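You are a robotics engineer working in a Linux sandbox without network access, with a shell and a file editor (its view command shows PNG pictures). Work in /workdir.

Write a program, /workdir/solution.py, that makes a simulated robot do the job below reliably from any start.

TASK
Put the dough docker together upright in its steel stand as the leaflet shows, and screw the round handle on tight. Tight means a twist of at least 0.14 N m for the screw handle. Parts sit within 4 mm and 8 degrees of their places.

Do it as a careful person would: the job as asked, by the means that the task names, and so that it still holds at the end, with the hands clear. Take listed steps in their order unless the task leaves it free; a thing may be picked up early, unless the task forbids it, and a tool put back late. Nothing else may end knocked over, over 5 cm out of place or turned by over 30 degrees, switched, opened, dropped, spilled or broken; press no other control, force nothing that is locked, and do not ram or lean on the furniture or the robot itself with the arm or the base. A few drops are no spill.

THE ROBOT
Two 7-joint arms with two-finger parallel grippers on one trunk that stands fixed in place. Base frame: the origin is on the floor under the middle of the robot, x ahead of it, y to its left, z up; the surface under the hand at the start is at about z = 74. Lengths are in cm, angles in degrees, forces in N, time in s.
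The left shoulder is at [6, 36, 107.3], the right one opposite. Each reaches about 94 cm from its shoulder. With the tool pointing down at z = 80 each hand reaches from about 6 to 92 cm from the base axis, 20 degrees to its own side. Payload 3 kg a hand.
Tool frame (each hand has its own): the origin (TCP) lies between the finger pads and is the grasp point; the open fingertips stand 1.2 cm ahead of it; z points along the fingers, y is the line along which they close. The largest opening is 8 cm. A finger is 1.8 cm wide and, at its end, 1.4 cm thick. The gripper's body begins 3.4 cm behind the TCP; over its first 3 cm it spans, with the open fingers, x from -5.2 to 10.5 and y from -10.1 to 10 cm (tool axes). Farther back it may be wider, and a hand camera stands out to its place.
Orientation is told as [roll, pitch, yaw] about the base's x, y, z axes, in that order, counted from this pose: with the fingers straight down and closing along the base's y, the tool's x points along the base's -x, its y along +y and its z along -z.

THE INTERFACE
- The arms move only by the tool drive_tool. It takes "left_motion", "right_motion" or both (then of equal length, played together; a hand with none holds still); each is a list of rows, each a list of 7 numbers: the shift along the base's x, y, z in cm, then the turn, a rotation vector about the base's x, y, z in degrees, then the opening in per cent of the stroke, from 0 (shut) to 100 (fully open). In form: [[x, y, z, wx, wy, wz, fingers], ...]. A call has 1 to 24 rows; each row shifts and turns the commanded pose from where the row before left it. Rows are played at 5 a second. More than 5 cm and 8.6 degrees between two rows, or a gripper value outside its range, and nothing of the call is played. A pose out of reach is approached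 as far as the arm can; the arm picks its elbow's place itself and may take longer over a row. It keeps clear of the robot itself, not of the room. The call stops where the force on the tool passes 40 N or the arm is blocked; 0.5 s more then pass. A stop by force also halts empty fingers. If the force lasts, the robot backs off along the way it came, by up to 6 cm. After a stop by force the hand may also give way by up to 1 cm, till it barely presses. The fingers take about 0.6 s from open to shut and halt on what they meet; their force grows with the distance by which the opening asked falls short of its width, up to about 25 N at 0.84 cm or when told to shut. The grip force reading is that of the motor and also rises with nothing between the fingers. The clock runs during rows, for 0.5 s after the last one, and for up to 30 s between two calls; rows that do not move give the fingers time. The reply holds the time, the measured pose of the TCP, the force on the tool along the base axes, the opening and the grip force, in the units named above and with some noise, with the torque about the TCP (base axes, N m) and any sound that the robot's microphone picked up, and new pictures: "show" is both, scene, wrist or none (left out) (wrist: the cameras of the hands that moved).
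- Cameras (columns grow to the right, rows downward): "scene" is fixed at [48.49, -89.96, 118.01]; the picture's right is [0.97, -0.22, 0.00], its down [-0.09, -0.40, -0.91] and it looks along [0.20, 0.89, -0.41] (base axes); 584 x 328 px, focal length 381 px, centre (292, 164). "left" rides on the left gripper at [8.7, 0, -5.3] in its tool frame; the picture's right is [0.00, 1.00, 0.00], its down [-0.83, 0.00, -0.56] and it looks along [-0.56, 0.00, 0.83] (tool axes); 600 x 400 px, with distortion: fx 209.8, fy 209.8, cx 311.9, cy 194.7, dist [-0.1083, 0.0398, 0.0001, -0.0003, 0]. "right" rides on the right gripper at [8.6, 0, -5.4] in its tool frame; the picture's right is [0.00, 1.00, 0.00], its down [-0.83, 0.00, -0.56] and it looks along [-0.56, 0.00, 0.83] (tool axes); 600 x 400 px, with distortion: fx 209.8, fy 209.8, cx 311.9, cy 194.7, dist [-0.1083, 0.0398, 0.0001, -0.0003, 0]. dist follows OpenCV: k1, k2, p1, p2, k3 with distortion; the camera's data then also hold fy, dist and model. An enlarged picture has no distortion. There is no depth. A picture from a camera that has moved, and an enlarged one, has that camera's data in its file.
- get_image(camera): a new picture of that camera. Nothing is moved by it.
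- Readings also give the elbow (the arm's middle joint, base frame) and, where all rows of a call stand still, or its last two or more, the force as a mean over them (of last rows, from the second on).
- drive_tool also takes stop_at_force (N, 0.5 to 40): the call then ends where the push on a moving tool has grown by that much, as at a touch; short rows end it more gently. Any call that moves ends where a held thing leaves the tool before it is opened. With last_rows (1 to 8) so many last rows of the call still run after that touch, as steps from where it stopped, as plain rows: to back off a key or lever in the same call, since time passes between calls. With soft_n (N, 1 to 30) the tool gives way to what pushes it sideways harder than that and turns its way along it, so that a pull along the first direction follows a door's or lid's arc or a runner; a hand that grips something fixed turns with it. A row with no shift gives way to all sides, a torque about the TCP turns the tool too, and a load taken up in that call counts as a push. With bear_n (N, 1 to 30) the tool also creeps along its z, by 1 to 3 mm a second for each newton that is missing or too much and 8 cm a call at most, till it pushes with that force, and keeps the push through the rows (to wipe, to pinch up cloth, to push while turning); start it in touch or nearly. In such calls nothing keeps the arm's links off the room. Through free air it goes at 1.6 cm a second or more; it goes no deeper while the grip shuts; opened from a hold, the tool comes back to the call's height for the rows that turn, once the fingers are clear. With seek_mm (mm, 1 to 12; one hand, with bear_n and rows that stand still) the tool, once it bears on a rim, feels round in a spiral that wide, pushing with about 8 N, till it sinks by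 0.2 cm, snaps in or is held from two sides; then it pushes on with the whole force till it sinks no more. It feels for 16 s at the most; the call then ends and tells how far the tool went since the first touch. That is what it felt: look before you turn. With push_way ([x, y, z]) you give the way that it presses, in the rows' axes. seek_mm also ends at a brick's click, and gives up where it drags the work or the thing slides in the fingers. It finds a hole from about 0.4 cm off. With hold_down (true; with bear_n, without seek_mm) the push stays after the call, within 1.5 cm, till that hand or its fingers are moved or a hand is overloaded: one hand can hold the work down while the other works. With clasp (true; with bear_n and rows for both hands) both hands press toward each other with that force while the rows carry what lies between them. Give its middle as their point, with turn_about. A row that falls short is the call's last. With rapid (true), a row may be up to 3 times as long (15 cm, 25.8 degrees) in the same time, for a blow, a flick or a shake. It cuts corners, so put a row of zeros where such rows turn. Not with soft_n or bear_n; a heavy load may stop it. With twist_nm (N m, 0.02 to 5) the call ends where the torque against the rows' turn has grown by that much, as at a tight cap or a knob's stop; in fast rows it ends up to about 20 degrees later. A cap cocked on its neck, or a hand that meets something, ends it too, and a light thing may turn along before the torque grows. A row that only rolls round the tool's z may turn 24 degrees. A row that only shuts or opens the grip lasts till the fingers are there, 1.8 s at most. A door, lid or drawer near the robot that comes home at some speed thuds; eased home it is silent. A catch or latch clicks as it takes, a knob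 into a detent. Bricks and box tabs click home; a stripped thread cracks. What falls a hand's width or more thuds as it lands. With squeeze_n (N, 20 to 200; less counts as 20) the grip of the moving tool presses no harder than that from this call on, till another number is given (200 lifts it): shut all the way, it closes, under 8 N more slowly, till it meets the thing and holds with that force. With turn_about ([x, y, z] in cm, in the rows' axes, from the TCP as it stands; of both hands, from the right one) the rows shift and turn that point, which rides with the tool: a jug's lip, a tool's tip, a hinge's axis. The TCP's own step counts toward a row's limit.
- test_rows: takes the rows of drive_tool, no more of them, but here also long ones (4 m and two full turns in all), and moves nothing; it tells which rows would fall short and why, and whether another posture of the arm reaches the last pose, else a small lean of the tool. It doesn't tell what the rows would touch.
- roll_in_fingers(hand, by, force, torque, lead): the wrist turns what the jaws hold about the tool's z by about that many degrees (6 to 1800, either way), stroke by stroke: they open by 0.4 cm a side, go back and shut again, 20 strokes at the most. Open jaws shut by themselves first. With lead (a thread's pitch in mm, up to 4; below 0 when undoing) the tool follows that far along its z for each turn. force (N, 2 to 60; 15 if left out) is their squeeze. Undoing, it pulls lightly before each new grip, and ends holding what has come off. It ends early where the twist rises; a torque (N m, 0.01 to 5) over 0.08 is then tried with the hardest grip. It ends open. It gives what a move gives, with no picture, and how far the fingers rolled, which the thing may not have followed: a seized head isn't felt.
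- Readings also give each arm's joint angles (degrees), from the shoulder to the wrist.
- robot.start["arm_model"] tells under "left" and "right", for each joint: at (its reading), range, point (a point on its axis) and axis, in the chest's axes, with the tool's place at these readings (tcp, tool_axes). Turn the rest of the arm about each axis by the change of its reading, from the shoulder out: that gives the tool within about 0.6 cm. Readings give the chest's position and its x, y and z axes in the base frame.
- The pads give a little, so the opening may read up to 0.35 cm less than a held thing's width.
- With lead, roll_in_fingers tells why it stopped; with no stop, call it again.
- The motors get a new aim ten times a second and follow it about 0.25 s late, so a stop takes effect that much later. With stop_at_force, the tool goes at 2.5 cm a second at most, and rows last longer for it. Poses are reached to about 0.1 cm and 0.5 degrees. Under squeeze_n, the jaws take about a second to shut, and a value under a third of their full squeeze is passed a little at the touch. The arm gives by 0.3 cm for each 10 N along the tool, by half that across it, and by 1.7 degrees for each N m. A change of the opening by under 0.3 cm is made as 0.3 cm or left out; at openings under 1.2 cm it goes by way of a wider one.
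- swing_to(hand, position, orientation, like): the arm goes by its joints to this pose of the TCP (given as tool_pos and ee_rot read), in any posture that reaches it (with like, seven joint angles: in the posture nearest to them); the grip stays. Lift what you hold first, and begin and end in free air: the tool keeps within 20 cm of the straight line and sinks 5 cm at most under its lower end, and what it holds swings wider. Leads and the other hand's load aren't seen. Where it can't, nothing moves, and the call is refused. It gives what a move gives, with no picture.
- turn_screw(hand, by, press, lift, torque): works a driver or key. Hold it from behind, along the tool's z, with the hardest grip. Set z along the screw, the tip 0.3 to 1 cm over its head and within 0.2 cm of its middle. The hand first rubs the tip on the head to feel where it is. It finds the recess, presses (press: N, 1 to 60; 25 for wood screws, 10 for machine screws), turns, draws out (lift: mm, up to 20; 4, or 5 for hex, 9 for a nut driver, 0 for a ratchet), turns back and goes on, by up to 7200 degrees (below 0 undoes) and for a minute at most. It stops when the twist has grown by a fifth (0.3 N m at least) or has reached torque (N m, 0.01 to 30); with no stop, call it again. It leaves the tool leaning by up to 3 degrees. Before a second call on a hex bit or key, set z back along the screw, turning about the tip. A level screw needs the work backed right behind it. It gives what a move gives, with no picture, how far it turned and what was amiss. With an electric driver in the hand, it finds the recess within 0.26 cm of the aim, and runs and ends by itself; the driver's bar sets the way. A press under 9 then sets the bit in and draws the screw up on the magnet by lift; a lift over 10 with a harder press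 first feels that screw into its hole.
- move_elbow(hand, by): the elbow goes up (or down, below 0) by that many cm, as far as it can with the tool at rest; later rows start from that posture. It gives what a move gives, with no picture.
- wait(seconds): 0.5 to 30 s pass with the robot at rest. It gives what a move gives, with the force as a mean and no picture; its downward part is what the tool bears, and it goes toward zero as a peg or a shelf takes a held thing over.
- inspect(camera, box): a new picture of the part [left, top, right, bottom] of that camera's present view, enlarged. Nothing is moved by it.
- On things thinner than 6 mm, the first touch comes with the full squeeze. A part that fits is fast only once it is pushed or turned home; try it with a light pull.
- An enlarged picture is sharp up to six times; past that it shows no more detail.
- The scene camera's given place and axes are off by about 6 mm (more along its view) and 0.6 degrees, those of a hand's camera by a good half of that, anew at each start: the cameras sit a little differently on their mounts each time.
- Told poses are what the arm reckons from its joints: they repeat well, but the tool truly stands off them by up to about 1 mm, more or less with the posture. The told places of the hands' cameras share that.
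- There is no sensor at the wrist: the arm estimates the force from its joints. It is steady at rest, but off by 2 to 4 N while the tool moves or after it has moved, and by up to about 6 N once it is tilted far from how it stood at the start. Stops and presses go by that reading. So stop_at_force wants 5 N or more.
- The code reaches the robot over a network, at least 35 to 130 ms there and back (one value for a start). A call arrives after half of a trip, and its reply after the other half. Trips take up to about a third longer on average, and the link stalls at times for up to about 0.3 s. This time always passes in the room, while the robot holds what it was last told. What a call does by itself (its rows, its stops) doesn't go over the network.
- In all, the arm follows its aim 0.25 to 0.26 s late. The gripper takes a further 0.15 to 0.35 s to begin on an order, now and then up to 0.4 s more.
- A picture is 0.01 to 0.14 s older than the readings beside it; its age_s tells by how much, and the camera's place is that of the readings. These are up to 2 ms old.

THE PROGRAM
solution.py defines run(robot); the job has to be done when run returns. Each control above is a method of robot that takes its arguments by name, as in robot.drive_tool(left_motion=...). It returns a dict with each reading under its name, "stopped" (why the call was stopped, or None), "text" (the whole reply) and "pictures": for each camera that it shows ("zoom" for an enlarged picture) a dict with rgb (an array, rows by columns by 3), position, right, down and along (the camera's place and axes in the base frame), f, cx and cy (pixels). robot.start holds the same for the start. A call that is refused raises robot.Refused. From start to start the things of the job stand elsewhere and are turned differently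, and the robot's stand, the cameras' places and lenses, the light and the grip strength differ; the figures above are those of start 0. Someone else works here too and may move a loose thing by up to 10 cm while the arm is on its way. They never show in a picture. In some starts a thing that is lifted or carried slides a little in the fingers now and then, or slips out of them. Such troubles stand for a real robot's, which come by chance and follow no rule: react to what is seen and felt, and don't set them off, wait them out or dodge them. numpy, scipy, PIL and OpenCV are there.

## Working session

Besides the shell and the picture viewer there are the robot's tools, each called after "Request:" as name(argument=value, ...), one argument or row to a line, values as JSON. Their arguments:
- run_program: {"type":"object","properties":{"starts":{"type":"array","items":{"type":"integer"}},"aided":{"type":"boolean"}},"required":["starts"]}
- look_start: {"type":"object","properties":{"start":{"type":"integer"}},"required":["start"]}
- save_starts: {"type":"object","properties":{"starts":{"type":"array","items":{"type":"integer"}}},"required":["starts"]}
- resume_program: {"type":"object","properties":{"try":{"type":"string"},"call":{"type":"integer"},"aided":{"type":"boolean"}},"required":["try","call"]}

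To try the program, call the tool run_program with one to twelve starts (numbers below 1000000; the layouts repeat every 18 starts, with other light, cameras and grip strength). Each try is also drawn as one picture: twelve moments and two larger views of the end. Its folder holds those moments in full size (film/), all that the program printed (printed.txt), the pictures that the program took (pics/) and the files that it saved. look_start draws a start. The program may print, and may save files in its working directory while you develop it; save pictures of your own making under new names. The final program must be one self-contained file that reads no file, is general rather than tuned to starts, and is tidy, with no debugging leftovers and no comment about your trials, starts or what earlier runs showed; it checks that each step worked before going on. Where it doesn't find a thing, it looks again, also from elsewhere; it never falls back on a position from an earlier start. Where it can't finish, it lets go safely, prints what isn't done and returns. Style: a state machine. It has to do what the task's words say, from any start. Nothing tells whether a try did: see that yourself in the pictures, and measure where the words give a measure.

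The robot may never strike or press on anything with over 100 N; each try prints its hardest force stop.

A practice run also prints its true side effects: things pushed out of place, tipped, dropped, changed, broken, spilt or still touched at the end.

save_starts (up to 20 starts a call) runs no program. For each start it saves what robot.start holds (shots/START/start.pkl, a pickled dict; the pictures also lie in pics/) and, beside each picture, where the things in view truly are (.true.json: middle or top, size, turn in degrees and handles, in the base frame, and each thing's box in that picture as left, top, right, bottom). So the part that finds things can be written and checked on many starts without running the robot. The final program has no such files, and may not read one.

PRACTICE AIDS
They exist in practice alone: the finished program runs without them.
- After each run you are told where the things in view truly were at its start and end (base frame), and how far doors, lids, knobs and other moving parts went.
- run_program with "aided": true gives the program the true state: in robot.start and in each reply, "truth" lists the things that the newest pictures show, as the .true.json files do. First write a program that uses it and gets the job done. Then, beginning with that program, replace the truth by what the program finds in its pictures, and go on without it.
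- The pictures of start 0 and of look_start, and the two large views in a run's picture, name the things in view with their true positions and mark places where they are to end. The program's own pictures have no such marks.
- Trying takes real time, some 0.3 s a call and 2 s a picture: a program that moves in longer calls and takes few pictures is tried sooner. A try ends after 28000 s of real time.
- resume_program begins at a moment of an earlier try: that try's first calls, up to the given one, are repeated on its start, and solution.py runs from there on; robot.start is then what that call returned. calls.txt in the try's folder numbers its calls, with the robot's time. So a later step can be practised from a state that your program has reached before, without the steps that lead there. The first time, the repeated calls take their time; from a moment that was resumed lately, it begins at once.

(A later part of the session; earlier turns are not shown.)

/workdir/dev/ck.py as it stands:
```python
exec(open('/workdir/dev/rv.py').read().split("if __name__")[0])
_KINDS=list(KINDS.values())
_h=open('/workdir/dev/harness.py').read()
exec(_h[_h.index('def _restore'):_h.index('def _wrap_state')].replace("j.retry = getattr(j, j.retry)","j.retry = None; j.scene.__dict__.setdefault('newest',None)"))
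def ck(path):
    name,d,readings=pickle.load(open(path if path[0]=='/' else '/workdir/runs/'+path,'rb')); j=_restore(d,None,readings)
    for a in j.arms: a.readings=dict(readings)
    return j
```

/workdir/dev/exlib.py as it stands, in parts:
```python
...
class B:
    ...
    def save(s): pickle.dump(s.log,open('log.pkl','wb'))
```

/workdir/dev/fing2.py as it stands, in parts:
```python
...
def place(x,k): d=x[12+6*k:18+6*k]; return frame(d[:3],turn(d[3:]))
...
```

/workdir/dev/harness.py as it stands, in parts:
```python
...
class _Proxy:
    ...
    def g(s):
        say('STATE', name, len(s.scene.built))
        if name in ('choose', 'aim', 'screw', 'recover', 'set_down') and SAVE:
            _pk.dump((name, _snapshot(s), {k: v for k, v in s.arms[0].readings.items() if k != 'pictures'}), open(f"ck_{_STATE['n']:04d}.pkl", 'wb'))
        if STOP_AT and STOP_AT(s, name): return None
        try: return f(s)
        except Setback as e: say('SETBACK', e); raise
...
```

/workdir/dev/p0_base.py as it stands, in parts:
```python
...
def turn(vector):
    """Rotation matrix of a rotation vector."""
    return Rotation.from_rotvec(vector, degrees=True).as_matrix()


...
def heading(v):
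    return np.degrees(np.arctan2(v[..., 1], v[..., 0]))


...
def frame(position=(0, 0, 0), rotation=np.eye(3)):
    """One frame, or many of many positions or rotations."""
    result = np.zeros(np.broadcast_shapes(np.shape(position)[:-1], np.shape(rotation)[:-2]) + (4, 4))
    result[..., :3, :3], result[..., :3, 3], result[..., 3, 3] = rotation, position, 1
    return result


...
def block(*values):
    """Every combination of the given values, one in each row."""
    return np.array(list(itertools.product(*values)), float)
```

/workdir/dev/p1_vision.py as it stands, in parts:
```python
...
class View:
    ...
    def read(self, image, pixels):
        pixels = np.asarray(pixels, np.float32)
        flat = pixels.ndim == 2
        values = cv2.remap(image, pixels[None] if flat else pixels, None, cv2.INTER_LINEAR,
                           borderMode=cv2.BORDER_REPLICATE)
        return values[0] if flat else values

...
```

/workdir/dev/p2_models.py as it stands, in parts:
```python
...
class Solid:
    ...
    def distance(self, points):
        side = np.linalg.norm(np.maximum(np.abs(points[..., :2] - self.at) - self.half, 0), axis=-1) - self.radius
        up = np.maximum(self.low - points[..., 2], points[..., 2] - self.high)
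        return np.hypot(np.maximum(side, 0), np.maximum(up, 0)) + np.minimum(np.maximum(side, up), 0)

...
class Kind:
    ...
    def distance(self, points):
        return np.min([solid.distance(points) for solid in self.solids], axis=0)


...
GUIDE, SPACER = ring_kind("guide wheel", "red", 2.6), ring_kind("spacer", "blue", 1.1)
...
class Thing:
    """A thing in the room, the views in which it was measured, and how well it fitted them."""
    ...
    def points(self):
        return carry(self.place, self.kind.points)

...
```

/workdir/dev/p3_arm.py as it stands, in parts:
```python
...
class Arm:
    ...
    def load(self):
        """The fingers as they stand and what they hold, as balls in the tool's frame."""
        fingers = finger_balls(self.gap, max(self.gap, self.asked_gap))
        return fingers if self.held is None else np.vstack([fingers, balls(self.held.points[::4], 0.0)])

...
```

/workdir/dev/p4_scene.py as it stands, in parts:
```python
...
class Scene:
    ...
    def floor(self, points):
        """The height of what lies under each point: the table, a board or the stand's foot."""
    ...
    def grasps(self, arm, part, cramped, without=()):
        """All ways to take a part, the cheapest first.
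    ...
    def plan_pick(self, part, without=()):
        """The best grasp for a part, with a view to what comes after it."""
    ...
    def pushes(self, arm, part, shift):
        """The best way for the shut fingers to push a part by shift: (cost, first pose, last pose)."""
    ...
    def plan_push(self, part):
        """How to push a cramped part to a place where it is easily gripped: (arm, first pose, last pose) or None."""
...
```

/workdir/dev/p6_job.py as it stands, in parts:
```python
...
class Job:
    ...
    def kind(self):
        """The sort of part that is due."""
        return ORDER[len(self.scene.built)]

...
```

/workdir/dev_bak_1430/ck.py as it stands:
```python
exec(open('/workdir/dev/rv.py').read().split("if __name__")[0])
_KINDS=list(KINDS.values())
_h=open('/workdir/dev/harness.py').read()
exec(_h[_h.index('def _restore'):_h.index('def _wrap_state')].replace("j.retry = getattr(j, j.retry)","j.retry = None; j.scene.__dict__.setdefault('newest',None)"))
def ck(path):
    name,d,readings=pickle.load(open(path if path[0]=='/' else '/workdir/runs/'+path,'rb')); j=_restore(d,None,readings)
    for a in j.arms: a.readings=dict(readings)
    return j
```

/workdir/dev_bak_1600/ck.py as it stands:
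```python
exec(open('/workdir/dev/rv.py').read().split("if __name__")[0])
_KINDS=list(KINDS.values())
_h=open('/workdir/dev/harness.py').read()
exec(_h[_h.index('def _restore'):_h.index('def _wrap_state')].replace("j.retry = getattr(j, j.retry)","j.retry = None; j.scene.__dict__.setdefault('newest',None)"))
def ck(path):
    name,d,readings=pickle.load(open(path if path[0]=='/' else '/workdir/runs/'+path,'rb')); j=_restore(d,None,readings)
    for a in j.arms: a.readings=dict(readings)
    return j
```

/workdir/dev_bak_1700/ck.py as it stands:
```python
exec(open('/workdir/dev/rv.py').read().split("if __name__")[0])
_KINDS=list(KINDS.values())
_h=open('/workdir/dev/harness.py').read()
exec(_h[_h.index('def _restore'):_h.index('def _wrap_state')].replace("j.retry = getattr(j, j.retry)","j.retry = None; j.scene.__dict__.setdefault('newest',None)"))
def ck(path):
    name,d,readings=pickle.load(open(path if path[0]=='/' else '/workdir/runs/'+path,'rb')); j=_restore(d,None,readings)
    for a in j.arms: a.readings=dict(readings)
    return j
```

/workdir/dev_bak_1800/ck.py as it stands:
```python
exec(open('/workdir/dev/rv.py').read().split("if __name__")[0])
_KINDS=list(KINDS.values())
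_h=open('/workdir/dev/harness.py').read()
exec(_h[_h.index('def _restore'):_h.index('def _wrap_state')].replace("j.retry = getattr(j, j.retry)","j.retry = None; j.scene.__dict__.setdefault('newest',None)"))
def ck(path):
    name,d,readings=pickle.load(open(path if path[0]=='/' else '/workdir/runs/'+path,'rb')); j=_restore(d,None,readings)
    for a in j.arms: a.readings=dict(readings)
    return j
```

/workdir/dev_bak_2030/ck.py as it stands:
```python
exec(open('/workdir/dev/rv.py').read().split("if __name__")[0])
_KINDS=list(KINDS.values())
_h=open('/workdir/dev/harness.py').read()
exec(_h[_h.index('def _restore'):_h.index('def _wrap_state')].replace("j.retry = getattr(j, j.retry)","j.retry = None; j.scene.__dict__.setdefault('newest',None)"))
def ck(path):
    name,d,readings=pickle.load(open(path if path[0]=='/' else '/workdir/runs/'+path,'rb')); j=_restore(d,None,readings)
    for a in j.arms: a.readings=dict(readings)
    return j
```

Request:
run_program(
  starts=[99,100,101,102,103,104,105,106,107],
)

```text
start 99: the program ran to its end; ended at 691 s after 427 calls; force stops 0; side effects: none; picture: runs/032_start99/film.png
truly, at the start (base frame, cm): docker axle middle [75.1, -22.6, 85.0], turned -91.0 degrees; guide wheel middle [57.6, -24.7, 75.7], turned -110.0 degrees; pin wheel middle [60.2, 14.4, 75.9], turned -67.0 degrees; spacer middle [64.0, -28.0, 75.7], turned -24.0 degrees; pin wheel middle [63.8, 28.1, 75.9], turned -69.0 degrees; spacer middle [70.7, -35.7, 75.7], turned -108.0 degrees; pin wheel middle [72.3, 10.3, 75.1], turned -100.0 degrees; spacer middle [75.4, -16.9, 74.5], turned -148.0 degrees; pin wheel middle [79.8, 31.7, 75.1], turned -89.0 degrees; guide wheel middle [61.0, -36.3, 75.7], turned 149.0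 degrees; screw handle middle [78.1, -31.3, 76.4], turned -107.0 degrees; axle board middle [68.0, -28.0, 76.1], turned -91.0 degrees; docker stand middle [69.5, -3.5, 76.6], turned -90.0 degrees; pin wheel board middle [69.1, 21.5, 75.0], turned -81.0 degrees
truly, at the end (base frame, cm): docker axle middle [69.5, -3.5, 84.8], turned -90.0 degrees; guide wheel middle [69.5, -3.6, 83.1], turned -156.0 degrees; pin wheel middle [69.6, -3.5, 86.7], turned -90.0 degrees; spacer middle [69.6, -3.6, 87.9], turned -7.0 degrees; pin wheel middle [69.5, -3.5, 89.0], turned -120.0 degrees; spacer middle [69.5, -3.5, 90.2], turned -86.0 degrees; pin wheel middle [69.5, -3.5, 84.3], turned -119.0 degrees; spacer middle [69.5, -3.5, 85.5], turned 156.0 degrees; pin wheel middle [69.5, -3.5, 91.4], turned -180.0 degrees; guide wheel middle [69.5, -3.5, 92.6], turned 73.0 degrees; screw handle middle [69.5, -3.5, 96.8], turned -60.0 degrees; axle board middle [68.0, -28.0, 76.1], turned -91.0 degrees; pin wheel board middle [69.1, 21.5, 75.0], turned -81.0 degrees
Step 1: the axle is in place.
Step 2: the guide wheel is in place.
Step 3: the pin wheel is in place.
Step 4: the spacer is in place.
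Step 5: the pin wheel is in place.
Step 6: the spacer is in place.
Step 7: the pin wheel is in place.
Step 8: the spacer is in place.
Step 9: the pin wheel is in place.
Setback: the guide wheel slipped out of the fingers.
Step 10: the guide wheel is in place.
Step 11: the handle is in place.
Done: the docker is together and its handle is tight.

start 100: the program ran to its end; ended at 667 s after 388 calls; force stops 0; side effects: none; picture: runs/032_start100/film.png
truly, at the start (base frame, cm): docker axle middle [70.5, -27.0, 85.0], turned -90.0 degrees; guide wheel middle [54.6, -22.8, 75.7], turned -108.0 degrees; pin wheel middle [58.3, 6.3, 75.9], turned 11.0 degrees; spacer middle [55.5, -30.2, 75.7], turned -121.0 degrees; pin wheel middle [55.0, 27.0, 75.1], turned -32.0 degrees; spacer middle [75.8, -39.4, 75.1], turned -145.0 degrees; pin wheel middle [69.0, 7.2, 75.9], turned 154.0 degrees; spacer middle [74.9, -32.6, 75.7], turned 10.0 degrees; pin wheel middle [68.5, 22.6, 75.9], turned -128.0 degrees; guide wheel middle [43.0, -40.2, 74.5], turned 147.0 degrees; screw handle middle [63.1, -40.7, 76.4], turned 53.0 degrees; pin wheel board middle [63.5, 15.5, 75.0], turned -90.0 degrees; axle board middle [63.5, -32.5, 76.1], turned -90.0 degrees; docker stand middle [64.5, -8.5, 76.6], turned -90.0 degrees
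truly, at the end (base frame, cm): docker axle middle [64.5, -8.5, 84.8], turned -92.0 degrees; guide wheel middle [64.5, -8.5, 83.1], turned -67.0 degrees; pin wheel middle [64.5, -8.5, 84.3], turned -33.0 degrees; spacer middle [64.5, -8.4, 85.5], turned -123.0 degrees; pin wheel middle [64.5, -8.5, 91.4], turned 177.0 degrees; spacer middle [64.5, -8.5, 90.2], turned -69.0 degrees; pin wheel middle [64.5, -8.4, 86.7], turned 147.0 degrees; spacer middle [64.5, -8.5, 87.9], turned 20.0 degrees; pin wheel middle [64.5, -8.5, 89.0], turned -123.0 degrees; guide wheel middle [64.5, -8.5, 92.6], turned -168.0 degrees; screw handle middle [64.5, -8.5, 96.8], turned -124.0 degrees; axle board middle [63.5, -32.5, 76.1], turned -90.0 degrees; pin wheel board middle [63.5, 15.5, 75.0], turned -90.0 degrees; sprinkles middle [43.5, 69.5, 77.3], turned 0.0 degrees; docker stand middle [64.5, -8.5, 76.6], turned -90.0 degrees
Step 1: the axle is in place.
Step 2: the guide wheel is in place.
Step 3: the pin wheel is in place.
Step 4: the spacer is in place.
Step 5: the pin wheel is in place.
Step 6: the spacer is in place.
Step 7: the pin wheel is in place.
Step 8: the spacer is in place.
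Step 9: the pin wheel is in place.
Step 10: the guide wheel is in place.
Step 11: the handle is in place.
Done: the docker is together and its handle is tight.

start 101: the program ran to its end; ended at 704 s after 387 calls; force stops 0; side effects: none; picture: runs/032_start101/film.png
truly, at the start (base frame, cm): docker axle middle [75.5, -22.0, 85.0], turned -90.0 degrees; guide wheel middle [78.2, -34.7, 75.7], turned -43.0 degrees; pin wheel middle [71.2, 30.1, 75.9], turned 141.0 degrees; spacer middle [83.3, -20.9, 74.5], turned -115.0 degrees; pin wheel middle [51.2, 19.4, 74.7], turned 156.0 degrees; spacer middle [75.2, -27.1, 75.7], turned 13.0 degrees; pin wheel middle [71.3, 10.0, 75.5], turned 39.0 degrees; spacer middle [70.6, -18.1, 75.7], turned 16.0 degrees; pin wheel middle [80.3, 28.8, 75.5], turned 9.0 degrees; guide wheel middle [56.6, -34.8, 75.6], turned 17.0 degrees; screw handle middle [70.0, -46.4, 75.2], turned -87.0 degrees; pin wheel board middle [69.5, 20.8, 75.0], turned -85.0 degrees; axle board middle [68.5, -27.5, 76.1], turned -90.0 degrees; docker stand middle [69.5, -3.5, 76.6], turned -90.0 degrees; docker leaflet middle [94.9, -1.0, 87.3], turned -92.0 degrees
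truly, at the end (base frame, cm): docker axle middle [69.5, -3.5, 84.8], turned -90.0 degrees; guide wheel middle [69.5, -3.4, 83.1], turned 4.0 degrees; pin wheel middle [69.5, -3.5, 89.0], turned 120.0 degrees; spacer middle [69.5, -3.5, 87.9], turned -70.0 degrees; pin wheel middle [69.5, -3.5, 86.7], turned 121.0 degrees; spacer middle [69.5, -3.5, 90.2], turned -20.0 degrees; pin wheel middle [69.4, -3.5, 84.3], turned 90.0 degrees; spacer middle [69.4, -3.5, 85.5], turned -45.0 degrees; pin wheel middle [69.5, -3.5, 91.4], turned -60.0 degrees; guide wheel middle [69.5, -3.5, 92.6], turned 156.0 degrees; screw handle middle [69.5, -3.5, 96.8], turned -15.0 degrees; axle board middle [68.5, -27.5, 76.1], turned -90.0 degrees; pin wheel board middle [69.5, 20.8, 75.0], turned -85.0 degrees
Step 1: the axle is in place.
Step 2: the guide wheel is in place.
Step 3: the pin wheel is in place.
Step 4: the spacer is in place.
Step 5: the pin wheel is in place.
Step 6: the spacer is in place.
Step 7: the pin wheel is in place.
Step 8: the spacer is in place.
Step 9: the pin wheel is in place.
Setback: the guide wheel caught 1.3 cm down its way.
Step 10: the guide wheel is in place.
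Step 11: the handle is in place.
Done: the docker is together and its handle is tight.

start 102: the program ran to its end; ended at 772 s after 444 calls; force stops 0; side effects: none; picture: runs/032_start102/film.png
truly, at the start (base frame, cm): docker axle middle [78.8, -6.6, 85.0], turned -85.0 degrees; guide wheel middle [84.8, -21.8, 75.5], turned -27.0 degrees; pin wheel middle [62.3, 27.0, 75.9], turned -123.0 degrees; spacer middle [85.0, -9.0, 75.0], turned -94.0 degrees; pin wheel middle [64.6, 41.9, 75.9], turned 75.0 degrees; spacer middle [78.9, 1.2, 74.5], turned 125.0 degrees; pin wheel middle [82.6, 34.4, 75.9], turned -119.0 degrees; spacer middle [73.6, -22.5, 75.7], turned 19.0 degrees; pin wheel middle [80.9, 43.7, 75.9], turned 138.0 degrees; guide wheel middle [61.2, -22.9, 75.5], turned 82.0 degrees; screw handle middle [72.4, -9.0, 76.4], turned 58.0 degrees; axle board middle [72.3, -12.7, 76.1], turned -85.0 degrees; docker stand middle [74.5, 11.5, 76.6], turned -90.0 degrees; pin wheel board middle [72.8, 35.1, 75.0], turned -91.0 degrees
truly, at the end (base frame, cm): docker axle middle [74.4, 11.5, 84.8], turned -90.0 degrees; guide wheel middle [74.5, 11.6, 83.1], turned 65.0 degrees; pin wheel middle [74.5, 11.6, 84.3], turned -121.0 degrees; spacer middle [74.4, 11.6, 87.9], turned -114.0 degrees; pin wheel middle [74.5, 11.5, 89.0], turned 59.0 degrees; spacer middle [74.4, 11.6, 85.5], turned 100.0 degrees; pin wheel middle [74.4, 11.5, 86.7], turned -121.0 degrees; spacer middle [74.5, 11.5, 90.2], turned -153.0 degrees; pin wheel middle [74.5, 11.5, 91.4], turned 119.0 degrees; guide wheel middle [74.5, 11.5, 92.6], turned -131.0 degrees; screw handle middle [74.5, 11.5, 96.8], turned 86.0 degrees; pin wheel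 board middle [72.8, 35.1, 75.0], turned -91.0 degrees
Step 1: the axle is in place.
Step 2: the guide wheel is in place.
Step 3: the pin wheel is in place.
The handle is in the way of the spacer and is taken first.
Step 4: the spacer is in place.
Step 5: the pin wheel is in place.
Step 6: the spacer is in place.
Step 7: the pin wheel is in place.
Setback: the spacer slipped out of the fingers.
Step 8: the spacer is in place.
Step 9: the pin wheel is in place.
Step 10: the guide wheel is in place.
Step 11: the handle is in place.
Done: the docker is together and its handle is tight.

start 103: the program ran to its end; ended at 744 s after 594 calls; force stops 0; side effects: none; picture: runs/032_start103/film.png
truly, at the start (base frame, cm): docker axle middle [70.5, -17.0, 85.0], turned -90.0 degrees; guide wheel middle [57.3, -19.2, 75.7], turned 25.0 degrees; pin wheel middle [55.7, 18.2, 75.9], turned 98.0 degrees; spacer middle [63.6, -31.9, 75.7], turned 35.0 degrees; pin wheel middle [48.5, 35.4, 74.7], turned -145.0 degrees; spacer middle [64.8, -20.1, 75.7], turned 179.0 degrees; pin wheel middle [72.2, 27.0, 75.9], turned 8.0 degrees; spacer middle [71.6, -33.7, 75.0], turned 179.0 degrees; pin wheel middle [68.1, 36.6, 75.4], turned -158.0 degrees; guide wheel middle [51.3, -34.7, 75.1], turned 121.0 degrees; screw handle middle [66.4, -15.7, 76.4], turned -31.0 degrees; axle board middle [63.5, -22.5, 76.1], turned -90.0 degrees; docker stand middle [64.5, 1.5, 76.6], turned -90.0 degrees; pin wheel board middle [62.1, 25.7, 75.0], turned -91.0 degrees; docker leaflet middle [90.0, 1.5, 87.3], turned -90.0 degrees
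truly, at the end (base frame, cm): docker axle middle [64.5, 1.5, 84.8], turned -90.0 degrees; guide wheel middle [64.5, 1.4, 83.1], turned 37.0 degrees; pin wheel middle [64.5, 1.5, 84.3], turned 90.0 degrees; spacer middle [64.6, 1.5, 87.9], turned 62.0 degrees; pin wheel middle [48.5, 35.4, 74.7], turned -145.0 degrees; spacer middle [64.5, 1.4, 85.5], turned 153.0 degrees; pin wheel middle [64.6, 1.5, 86.7], turned -31.0 degrees; spacer middle [78.6, -13.2, 75.0], turned 19.0 degrees; pin wheel middle [64.5, 1.5, 89.1], turned 121.0 degrees; guide wheel middle [51.3, -34.7, 75.1], turned 121.0 degrees; screw handle middle [65.7, -15.2, 76.4], turned -31.0 degrees; pin wheel board middle [62.1, 25.7, 75.0], turned -91.0 degrees; axle board middle [63.5, -22.5, 76.1], turned -90.0 degrees
Step 1: the axle is in place.
Setback: the guide wheel is not where it was.
Step 2: the guide wheel is in place.
Step 3: the pin wheel is in place.
Step 4: the spacer is in place.
Step 5: the pin wheel is in place.
Step 6: the spacer is in place.
Setback: the pin wheel slipped out of the fingers.
Step 7: the pin wheel is in place.
Setback: the spacer slipped out of the fingers.
Setback: the spacer is not in its place.
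Setback: no spacer is in sight and within reach.
Setback: no spacer is in sight and within reach.
Setback: no spacer is in sight and within reach.
Setback: no spacer is in sight and within reach.
Setback: no spacer is in sight and within reach.
Setback: no spacer is in sight and within reach.
Setback: no spacer is in sight and within reach.
Setback: no spacer is in sight and within reach.
Not done: spacer, pin wheel, guide wheel, handle.

start 104: the program ran to its end; ended at 686 s after 404 calls; force stops 0; side effects: none; picture: runs/032_start104/film.png
truly, at the start (base frame, cm): docker axle middle [73.8, -21.0, 85.0], turned -85.0 degrees; guide wheel middle [58.8, -17.2, 75.5], turned 175.0 degrees; pin wheel middle [59.8, 16.1, 75.9], turned -178.0 degrees; spacer middle [77.7, -35.2, 75.7], turned 47.0 degrees; pin wheel middle [52.8, 24.7, 74.7], turned 121.0 degrees; spacer middle [78.6, -27.1, 75.7], turned 139.0 degrees; pin wheel middle [70.2, 12.6, 75.9], turned 150.0 degrees; spacer middle [67.7, -33.6, 75.7], turned -134.0 degrees; pin wheel middle [75.8, 31.3, 75.5], turned 32.0 degrees; guide wheel middle [60.3, -36.3, 75.7], turned -106.0 degrees; screw handle middle [71.0, -26.6, 76.4], turned 91.0 degrees; axle board middle [67.3, -27.1, 76.1], turned -85.0 degrees; pin wheel board middle [68.5, 20.5, 75.0], turned -90.0 degrees; docker stand middle [69.5, -3.5, 76.6], turned -90.0 degrees; docker leaflet middle [95.0, -3.5, 87.3], turned -90.0 degrees
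truly, at the end (base frame, cm): docker axle middle [69.5, -3.5, 84.8], turned -90.0 degrees; guide wheel middle [69.4, -3.5, 83.1], turned 99.0 degrees; pin wheel middle [69.5, -3.5, 86.7], turned 180.0 degrees; spacer middle [69.5, -3.5, 90.2], turned 72.0 degrees; pin wheel middle [69.5, -3.5, 89.0], turned 0.0 degrees; spacer middle [69.4, -3.5, 85.5], turned 139.0 degrees; pin wheel middle [69.5, -3.5, 84.3], turned 90.0 degrees; spacer middle [69.5, -3.4, 87.9], turned -45.0 degrees; pin wheel middle [69.5, -3.5, 91.4], turned -89.0 degrees; guide wheel middle [69.5, -3.5, 92.6], turned -107.0 degrees; screw handle middle [69.5, -3.5, 96.8], turned 122.0 degrees; axle board middle [67.3, -27.1, 76.1], turned -85.0 degrees; pin wheel board middle [68.5, 20.5, 75.0], turned -90.0 degrees
Step 1: the axle is in place.
Step 2: the guide wheel is in place.
Step 3: the pin wheel is in place.
Step 4: the spacer is in place.
Step 5: the pin wheel is in place.
Step 6: the spacer is in place.
Step 7: the pin wheel is in place.
Step 8: the spacer is in place.
Setback: the pin wheel caught 1.3 cm down its way.
Step 9: the pin wheel is in place.
Step 10: the guide wheel is in place.
Step 11: the handle is in place.
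Done: the docker is together and its handle is tight.

start 105: the program ran to its end; ended at 741 s after 439 calls; force stops 0; side effects: none; picture: runs/032_start105/film.png
truly, at the start (base frame, cm): docker axle middle [70.5, -22.0, 85.0], turned -90.0 degrees; guide wheel middle [51.6, -19.1, 75.6], turned 50.0 degrees; pin wheel middle [59.6, 11.0, 75.9], turned -128.0 degrees; spacer middle [69.1, -34.9, 75.7], turned 78.0 degrees; pin wheel middle [48.3, 24.5, 74.7], turned 17.0 degrees; spacer middle [73.2, -39.0, 75.0], turned -3.0 degrees; pin wheel middle [73.6, 9.8, 75.6], turned -158.0 degrees; spacer middle [67.9, -26.5, 75.7], turned -101.0 degrees; pin wheel middle [71.0, 24.0, 75.9], turned -123.0 degrees; guide wheel middle [52.5, -33.7, 75.7], turned 45.0 degrees; screw handle middle [68.5, -12.0, 75.2], turned -91.0 degrees; docker stand middle [64.5, -3.5, 76.6], turned -90.0 degrees; axle board middle [63.5, -27.5, 76.1], turned -90.0 degrees; pin wheel board middle [63.5, 20.5, 75.0], turned -90.0 degrees; docker leaflet middle [89.9, -5.4, 87.3], turned -87.0 degrees
truly, at the end (base frame, cm): docker axle middle [64.5, -3.5, 84.8], turned -90.0 degrees; guide wheel middle [64.5, -3.5, 83.1], turned -68.0 degrees; pin wheel middle [64.5, -3.4, 84.3], turned -151.0 degrees; spacer middle [64.5, -3.4, 87.9], turned 56.0 degrees; pin wheel middle [64.5, -3.5, 91.4], turned -30.0 degrees; spacer middle [64.5, -3.4, 90.2], turned -39.0 degrees; pin wheel middle [64.5, -3.5, 86.7], turned -180.0 degrees; spacer middle [64.5, -3.4, 85.5], turned -175.0 degrees; pin wheel middle [64.5, -3.4, 89.0], turned -150.0 degrees; guide wheel middle [64.5, -3.5, 92.6], turned 72.0 degrees; screw handle middle [64.5, -3.5, 96.8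], turned 4.0 degrees; axle board middle [63.5, -27.5, 76.1], turned -90.0 degrees; pin wheel board middle [63.5, 20.5, 75.0], turned -90.0 degrees
Step 1: the axle is in place.
Step 2: the guide wheel is in place.
Step 3: the pin wheel is in place.
Step 4: the spacer is in place.
Step 5: the pin wheel is in place.
Step 6: the spacer is in place.
Step 7: the pin wheel is in place.
Step 8: the spacer is in place.
Step 9: the pin wheel is in place.
Step 10: the guide wheel is in place.
Step 11: the handle is in place.
Done: the docker is together and its handle is tight.

start 106: the program ran to its end; ended at 651 s after 384 calls; force stops 1, the hardest at 40 N; side effects: none; picture: runs/032_start106/film.png
truly, at the start (base frame, cm): docker axle middle [70.5, -27.0, 85.0], turned -90.0 degrees; guide wheel middle [51.2, -30.9, 75.4], turned -125.0 degrees; pin wheel middle [57.0, 12.6, 75.9], turned -93.0 degrees; spacer middle [76.2, -22.8, 75.0], turned 96.0 degrees; pin wheel middle [49.4, 23.9, 74.7], turned 81.0 degrees; spacer middle [60.6, -43.3, 75.1], turned 9.0 degrees; pin wheel middle [73.2, 16.4, 75.9], turned 91.0 degrees; spacer middle [65.2, -40.7, 75.7], turned -79.0 degrees; pin wheel middle [67.5, 23.7, 75.9], turned 83.0 degrees; guide wheel middle [51.4, -42.5, 75.5], turned 175.0 degrees; screw handle middle [72.9, -33.0, 76.4], turned -101.0 degrees; axle board middle [63.5, -32.5, 76.1], turned -90.0 degrees; pin wheel board middle [64.8, 15.1, 75.0], turned -90.0 degrees; docker stand middle [64.5, -8.5, 76.6], turned -90.0 degrees; docker leaflet middle [90.0, -8.5, 87.3], turned -90.0 degrees
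truly, at the end (base frame, cm): docker axle middle [64.5, -8.5, 84.8], turned -93.0 degrees; guide wheel middle [64.5, -8.5, 83.1], turned -44.0 degrees; pin wheel middle [64.5, -8.5, 84.3], turned -179.0 degrees; spacer middle [64.5, -8.5, 85.5], turned 118.0 degrees; pin wheel middle [64.6, -8.5, 91.4], turned -33.0 degrees; spacer middle [64.5, -8.5, 90.2], turned 7.0 degrees; pin wheel middle [64.5, -8.5, 86.7], turned 57.0 degrees; spacer middle [64.5, -8.5, 87.9], turned -56.0 degrees; pin wheel middle [64.5, -8.5, 89.0], turned 57.0 degrees; guide wheel middle [64.5, -8.5, 92.6], turned 119.0 degrees; screw handle middle [64.5, -8.5, 96.8], turned -17.0 degrees; axle board middle [63.5, -32.5, 76.1], turned -90.0 degrees; pin wheel board middle [64.8, 15.1, 75.0], turned -90.0 degrees; sprinkles middle [43.5, 69.5, 77.3], turned 0.0 degrees; docker stand middle [64.5, -8.5, 76.6], turned -90.0 degrees
Step 1: the axle is in place.
Step 2: the guide wheel is in place.
Step 3: the pin wheel is in place.
Step 4: the spacer is in place.
Step 5: the pin wheel is in place.
Step 6: the spacer is in place.
Step 7: the pin wheel is in place.
Step 8: the spacer is in place.
Step 9: the pin wheel is in place.
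Step 10: the guide wheel is in place.
Step 11: the handle is in place.
Done: the docker is together and its handle is tight.

start 107: the program ran to its end; ended at 720 s after 437 calls; force stops 0; side effects: none; picture: runs/032_start107/film.png
truly, at the start (base frame, cm): docker axle middle [70.2, -11.6, 85.0], turned -90.0 degrees; guide wheel middle [52.1, -12.0, 75.7], turned -94.0 degrees; pin wheel middle [52.7, 27.7, 75.1], turned -105.0 degrees; spacer middle [64.7, -28.3, 74.5], turned 179.0 degrees; pin wheel middle [55.5, 35.7, 75.9], turned 106.0 degrees; spacer middle [71.5, -26.9, 75.7], turned 89.0 degrees; pin wheel middle [71.9, 23.9, 75.9], turned -155.0 degrees; spacer middle [66.7, -24.1, 75.7], turned 86.0 degrees; pin wheel middle [66.0, 38.4, 75.9], turned 101.0 degrees; guide wheel middle [58.7, -32.0, 74.5], turned -174.0 degrees; screw handle middle [73.9, -20.8, 76.4], turned -7.0 degrees; axle board middle [63.1, -17.1, 76.1], turned -90.0 degrees; docker stand middle [64.5, 6.5, 76.6], turned -90.0 degrees; pin wheel board middle [64.7, 32.1, 75.0], turned -91.0 degrees; docker leaflet middle [90.8, 5.9, 87.3], turned -89.0 degrees
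truly, at the end (base frame, cm): docker axle middle [64.5, 6.5, 84.8], turned -91.0 degrees; guide wheel middle [64.5, 6.5, 83.1], turned -81.0 degrees; pin wheel middle [64.5, 6.5, 86.7], turned -59.0 degrees; spacer middle [64.5, 6.5, 90.2], turned 131.0 degrees; pin wheel middle [64.5, 6.5, 89.0], turned 90.0 degrees; spacer middle [64.5, 6.5, 87.9], turned 112.0 degrees; pin wheel middle [64.5, 6.6, 84.3], turned -150.0 degrees; spacer middle [64.5, 6.5, 85.5], turned 144.0 degrees; pin wheel middle [64.6, 6.5, 91.4], turned 90.0 degrees; guide wheel middle [64.5, 6.5, 92.6], turned -103.0 degrees; screw handle middle [64.5, 6.5, 96.8], turned 78.0 degrees; pin wheel board middle [64.7, 32.1, 75.0], turned -91.0 degrees; axle board middle [63.1, -17.1, 76.1], turned -90.0 degrees
Step 1: the axle is in place.
Step 2: the guide wheel is in place.
Step 3: the pin wheel is in place.
Step 4: the spacer is in place.
Step 5: the pin wheel is in place.
Step 6: the spacer is in place.
Step 7: the pin wheel is in place.
Step 8: the spacer is in place.
Step 9: the pin wheel is in place.
Step 10: the guide wheel is in place.
Setback: the right arm fell short of its pose.
Setback: the right arm fell short of its pose.
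Setback: the right arm fell short of its pose.
Step 11: the handle is in place.
Done: the docker is together and its handle is tight.
```

View /workdir/runs/032_start103/film.png

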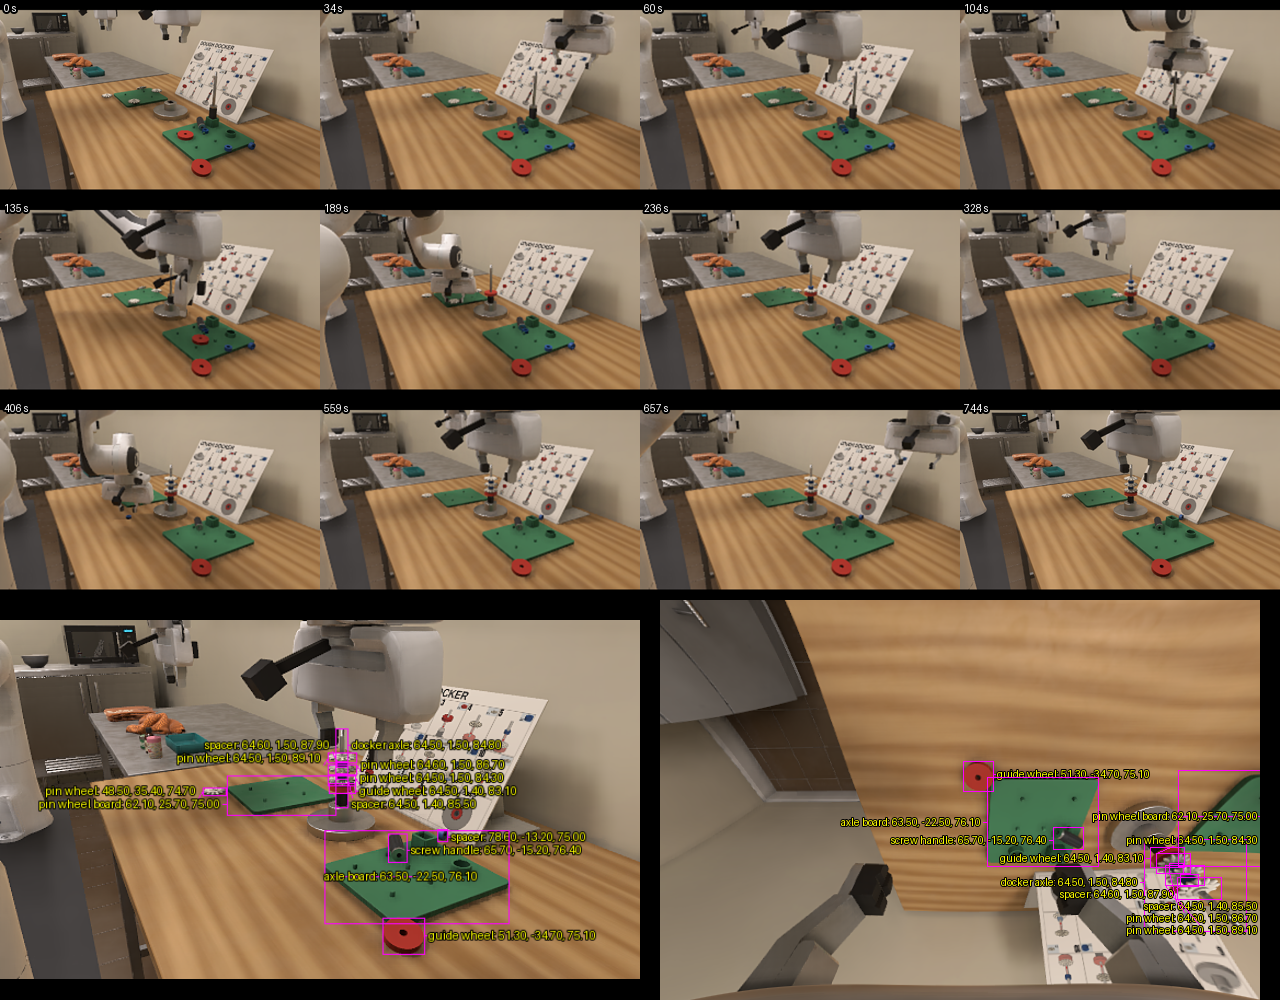

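```bash
cd /workdir; ls runs/032_start103 runs/032_start103/pics | head -20; ls runs/032_start103/pics | wc -l; sed -n '330,420p' runs/032_start103/calls.txt | cut -c1-150
```

```text
runs/032_start103:
calls.txt
film
film.png
pics
printed.txt
solution.py

runs/032_start103/pics:
000_left.json
000_left.png
000_right.json
000_right.png
000_scene.json
000_scene.png
004_zoom.json
004_zoom.png
007_zoom.json
007_zoom.png
008_zoom.json
396
330 403.2 s inspect
331 404.0 s drive_tool
332 404.8 s drive_tool
333 405.5 s drive_tool
334 406.3 s drive_tool
335 407.8 s drive_tool
336 409.5 s drive_tool
337 411.0 s drive_tool
338 413.6 s drive_tool
339 414.4 s move_elbow
340 414.5 s inspect
341 415.8 s drive_tool
342 416.7 s move_elbow
343 416.8 s inspect
344 416.8 s inspect
345 418.1 s drive_tool
346 419.3 s drive_tool
347 420.4 s drive_tool
348 420.5 s inspect
349 422.2 s drive_tool
350 423.1 s move_elbow
351 423.1 s inspect
352 424.7 s drive_tool
353 425.6 s move_elbow
354 425.6 s inspect
355 426.9 s drive_tool
356 427.7 s move_elbow
357 427.8 s inspect
358 429.4 s drive_tool
359 430.2 s move_elbow
360 430.3 s inspect
361 431.5 s drive_tool
362 434.5 s drive_tool
363 435.9 s drive_tool
364 436.9 s move_elbow
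365 437.0 s get_image
366 438.9 s drive_tool
367 439.8 s move_elbow
368 439.9 s get_image
369 442.2 s drive_tool
370 442.3 s get_image
371 444.3 s drive_tool
372 444.3 s get_image
373 446.3 s drive_tool
374 446.3 s get_image
375 448.1 s drive_tool
376 449.2 s swing_to
377 450.5 s drive_tool
378 451.4 s move_elbow
379 451.4 s get_image
380 453.4 s drive_tool
381 454.3 s move_elbow
382 454.3 s get_image
383 456.7 s drive_tool
384 456.8 s get_image
385 458.7 s drive_tool
386 458.8 s get_image
387 460.8 s drive_tool
388 460.8 s get_image
389 465.5 s drive_tool
390 465.6 s inspect
391 467.8 s drive_tool
392 467.8 s inspect
393 475.1 s drive_tool
394 477.8 s drive_tool
395 478.5 s drive_tool
396 478.6 s get_image
397 480.6 s drive_tool
398 480.6 s get_image
399 482.6 s drive_tool
400 482.6 s get_image
401 484.4 s drive_tool
402 485.3 s move_elbow
403 485.3 s get_image
404 487.3 s drive_tool
405 488.1 s drive_tool
406 488.1 s get_image
407 490.1 s drive_tool
408 490.2 s get_image
409 492.1 s drive_tool
410 492.2 s get_image
411 494.0 s drive_tool
412 494.9 s move_elbow
413 494.9 s get_image
414 499.1 s drive_tool
415 499.9 s move_elbow
416 500.0 s inspect
417 502.2 s drive_tool
418 502.2 s inspect
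419 509.4 s drive_tool
420 512.2 s drive_tool
```

```bash
cd /workdir && ls runs/032_start103/pics | sed -n '/^3[89]/p;/^41/p' | grep png | tr '\n' ' '; python3 - <<'EOF'
from PIL import Image
import glob
fs=sorted(glob.glob('/workdir/runs/032_start103/pics/*_zoom.png'))
fs=[f for f in fs if 340<int(f.split('/')[-1][:3])<470]
print([f[-12:-9] for f in fs])
fs=fs[-12:]
M=Image.new('RGB',(1200,4*267))
for k,f in enumerate(fs): M.paste(Image.open(f).resize((400,267)),((k%3)*400,(k//3)*267))
M.save('/tmp/m.png')
EOF
cat dev/t22.py | head -50
```

```text
380_zoom.png 383_zoom.png 384_zoom.png 388_zoom.png 391_zoom.png 394_zoom.png 398_zoom.png 411_left.png 413_left.png 415_left.png ['344', '352', '362', '365', '369', '380', '383', '384', '388', '391', '394', '398', '401', '432', '434', '459', '462']
exec(open('/workdir/dev/ck.py').read())
for path,kind in (('030_start83/ck_0341.pkl',SPACER),('030_start83/ck_0397.pkl',SPACER),('030_start82/ck_0363.pkl',SPACER),('030_start84/ck_0468.pkl',PIN_WHEEL),('030_start89/ck_0486.pkl',HANDLE)):
    j=ck(path); s=j.scene; p=[p for p in s.near(s.stand,999) if p.kind is kind][0]
    t=time.time(); g=s.plan_pick(p); print(path,' pick',g.arm and (g.arm.side,g.pose,g.cost,g.held[:3,3]),time.time()-t)
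    if g.arm:
        fb=finger_balls(kind.width,g.gap); b=g.arm.body(g.pose[None],fb)[0]; r=s.distance(b[:,:3],[p])-b[:,3]
        print('   fingers',r[:len(fb)].min(),'body',r[len(fb):].min(), np.argsort(r[len(fb):])[:4],np.sort(r[len(fb):])[:4])
```

View /tmp/m.png

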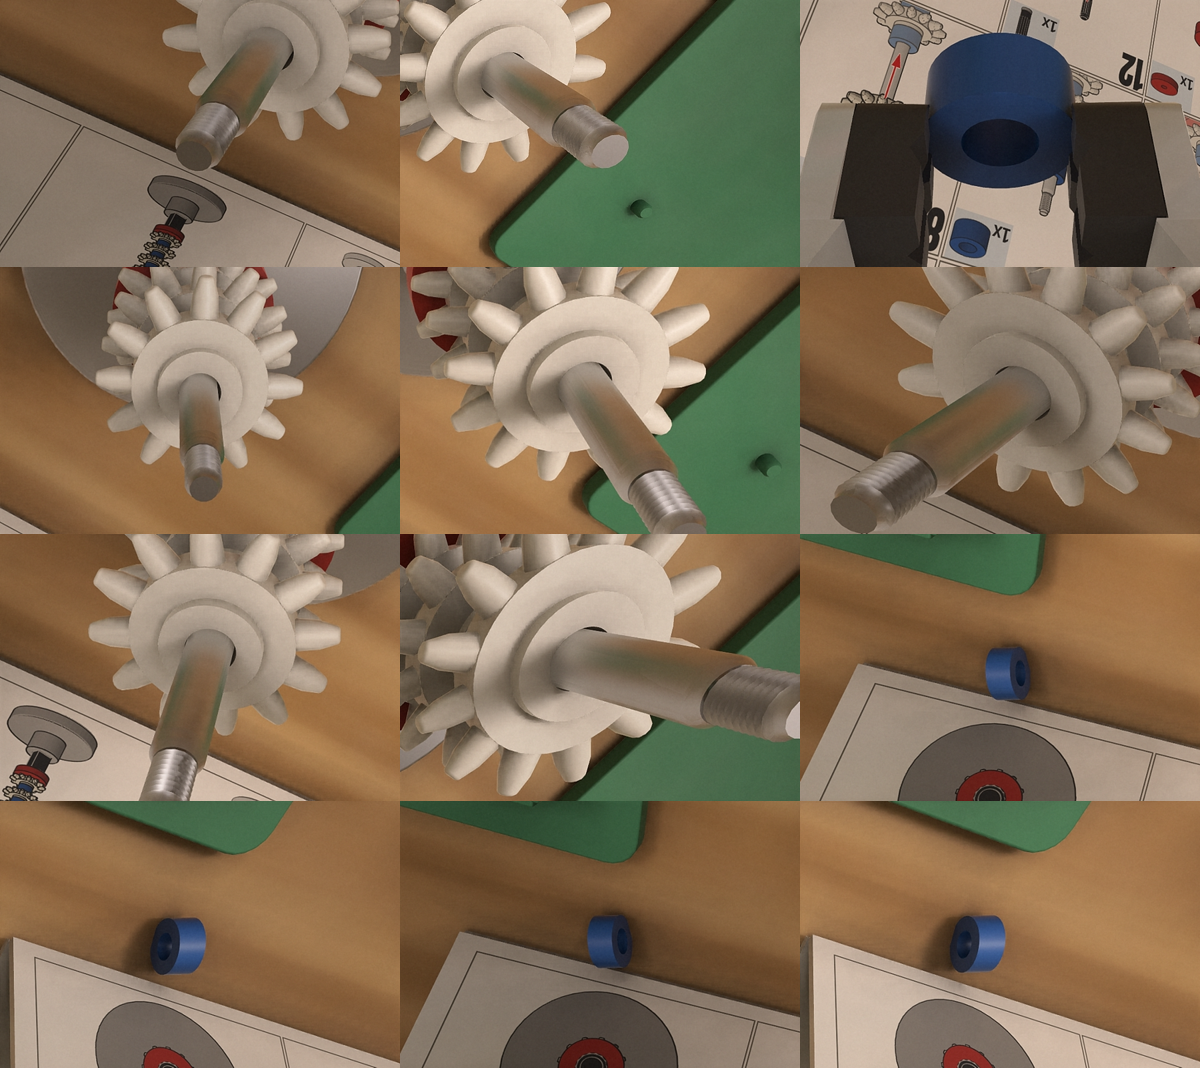

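```bash
cd /workdir && export OMP_NUM_THREADS=1 OPENBLAS_NUM_THREADS=1 && grep "STATE choose 7" runs/030_start85/log.txt; cat dev/t21.py; cat > dev/t33.py <<'EOF'
exec(open('/workdir/dev/ck.py').read())
def pic(run,n):
    import glob
    f=glob.glob(f'/workdir/runs/{run}/pics/{n:03d}_*.json')[0]; d=json.load(open(f)); return d,np.array(Image.open(f[:-4]+'png').convert('RGB'))
d,rgb=pic('032_start103',432); print(d)
EOF
python3 dev/t33.py
```

```text
[333 t420] STATE choose 7 mem 262
[358 t459] STATE choose 7 mem 262
exec(open('/workdir/dev/ck.py').read())
def dbg(path,kind):
    j=ck(path); s=j.scene; p=[p for p in s.near(s.stand,999) if p.kind is kind][0]
    print(path,p.middle,p.place[:3,2],'clear',s.distance(p.points+.2*Z,[p]).min(), 'leaflet',s.leaflet.distance(p.points).min())
    t=time.time(); g=s.plan_pick(p); print(' pick',g.arm and (g.arm.side,g.pose,g.cost),time.time()-t)
    for bearing,length in block(range(0,360,20),(4.5,9)):
        shift=length*turn(Z*bearing)[:,0]
        d=s.distance(p.points+0.2*Z+np.linspace(0.1,1,12)[:,None,None]*shift,[p]).min()
        if d<0: continue
        moved=Thing(p.kind,frame(shift)@p.place); moved.place[2,3]+=(s.floor(moved.points)-moved.points[:,2]).max()
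        after=min((g.cost for a in s.arms for g in s.grasps(a,moved,False,[p])[:1]),default=np.inf)
        print('  ',bearing,length,f'{d:.2f} after {after:.1f}',[round(float(s.pushes(a,p,shift)[0]),1) for a in s.arms])
    return j,s,p
if sys.argv[0].endswith('t21.py'):
    dbg('030_start83/ck_0341.pkl',SPACER); dbg('030_start82/ck_0363.pkl',SPACER); dbg('030_start84/ck_0468.pkl',PIN_WHEEL)
{'position': [59.52, -5.5, 104.29], 'right': [-0.3012, 0.9536, 0.0006], 'down': [0.7892, 0.249, 0.5614], 'along': [0.5352, 0.1696, -0.8275], 'f': 1163.0, 'cx': 777.2, 'cy': 312.4, 'age_s': 0.031}
```

```bash
cd /workdir && export OMP_NUM_THREADS=1 OPENBLAS_NUM_THREADS=1 && cat > dev/t33.py <<'EOF'
exec(open('/workdir/dev/ck.py').read())
j=ck('030_start85/ck_0358.pkl'); s=j.scene
print(s.leaflet.place[:3,3],heading(s.leaflet.place[:,1])-90,[(t.kind.name,t.middle) for t in s.loose])
s.loose=[t for t in s.loose if t.kind is not SPACER]
for yaw in (109,71):
  p=Thing(SPACER,frame((78.6,-13.2,75.1),turn(Z*yaw)@turn(Y*90))); s.loose.append(p)
  print('clear',s.distance(p.points+.2*Z,[p]).min(), 'leaflet',s.leaflet.distance(p.points).min())
  t=time.time(); g=s.plan_pick(p); print(' pick',g.arm and (g.arm.side,g.pose,g.cost),time.time()-t)
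  t=time.time(); k=s.plan_push(p); print(' push',k,time.time()-t)
  for bearing,length in block(range(0,360,20),(4.5,9)):
        shift=length*turn(Z*bearing)[:,0]
        d=s.distance(p.points+0.2*Z+np.linspace(0.1,1,12)[:,None,None]*shift,[p]).min()
        if d<0: continue
        moved=Thing(p.kind,frame(shift)@p.place); moved.place[2,3]+=(s.floor(moved.points)-moved.points[:,2]).max()
        after=min((g.cost for a in s.arms for g in s.grasps(a,moved,False,[p])[:1]),default=np.inf)
        print('  ',bearing,length,f'{d:.2f} after {after:.1f}',[round(float(s.pushes(a,p,shift)[0]),1) for a in s.arms])
  s.loose.remove(p)
EOF
python3 dev/t33.py
```

```text
[80.094  1.499 74.002] -0.12674683211565707 [('guide wheel', array([ 51.309, -34.729,  75.121])), ('pin wheel', array([48.456, 35.37 , 74.716])), ('handle', array([ 66.371, -15.642,  76.451])), ('spacer', array([47.838,  5.817, 74.503]))]
clear 0.2023551844375362 leaflet 0.8592023008010585
 pick None 1.4883809089660645
 push None 2.698260545730591
   80.0 4.5 0.20 after inf [inf, inf]
   100.0 4.5 0.20 after inf [inf, 8.9]
   100.0 9.0 0.20 after inf [inf, inf]
   120.0 4.5 0.20 after inf [inf, inf]
   120.0 9.0 0.20 after 10.4 [inf, inf]
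   140.0 4.5 0.20 after inf [inf, inf]
   140.0 9.0 0.20 after 4.9 [inf, inf]
   240.0 4.5 0.15 after inf [inf, inf]
   260.0 4.5 0.20 after inf [inf, inf]
   260.0 9.0 0.20 after inf [inf, inf]
   280.0 4.5 0.20 after inf [inf, inf]
   280.0 9.0 0.02 after inf [inf, inf]
clear 0.2023551844375362 leaflet 0.8600145734784519
 pick ('right', array([ 78.032, -13.533,  76.135, -22.5  ,   0.   ,  71.   ]), np.float64(26.25097875148188)) 1.3353774547576904
 push None 3.5801897048950195
   80.0 4.5 0.20 after inf [inf, inf]
   100.0 4.5 0.20 after inf [inf, inf]
   100.0 9.0 0.20 after inf [inf, inf]
   120.0 4.5 0.20 after inf [inf, inf]
   120.0 9.0 0.20 after 11.6 [inf, inf]
   140.0 4.5 0.20 after 9.1 [inf, inf]
   140.0 9.0 0.20 after 7.9 [inf, inf]
   160.0 4.5 0.20 after 13.0 [inf, inf]
   160.0 9.0 0.20 after 4.5 [inf, inf]
   240.0 4.5 0.15 after inf [inf, inf]
   260.0 4.5 0.20 after inf [inf, inf]
   260.0 9.0 0.20 after 11.2 [inf, inf]
   280.0 4.5 0.20 after inf [inf, 1.8]
   280.0 9.0 0.02 after 4.1 [inf, inf]
```

```bash
cd /workdir && export OMP_NUM_THREADS=1 OPENBLAS_NUM_THREADS=1 && grep -n "kind.width\|HANDLE.width" dev/p*.py | cut -c1-170
```

```text
dev/p3_arm.py:189:        if self.held is not None and self.gap < self.held.kind.width - 0.6:
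dev/p4_scene.py:181:        poses, cost = self.rate(arm, level(position, yaws) @ inverse(held), finger_balls(kind.width, kind.width + 1))
dev/p4_scene.py:220:        load = [finger_balls(kind.width, min(kind.width + 2, STROKE)), balls(carry(held, kind.points[::12]), 0.0)]
dev/p4_scene.py:226:            fingers = finger_balls(kind.width, kind.width + 1)
dev/p4_scene.py:279:            gap = kind.width + 2 * play
dev/p4_scene.py:280:            poses, cost = self.rate(arm, tools[keep], finger_balls(kind.width, gap), [part, *without], cramped)
dev/p6_job.py:151:        arm.release(min(kind.width + 2, STROKE))
dev/p6_job.py:283:        if not -0.55 < arm.gap - kind.width < 0.3:
dev/p6_job.py:342:        if abs(arm.gap - HANDLE.width) > 0.4:
```

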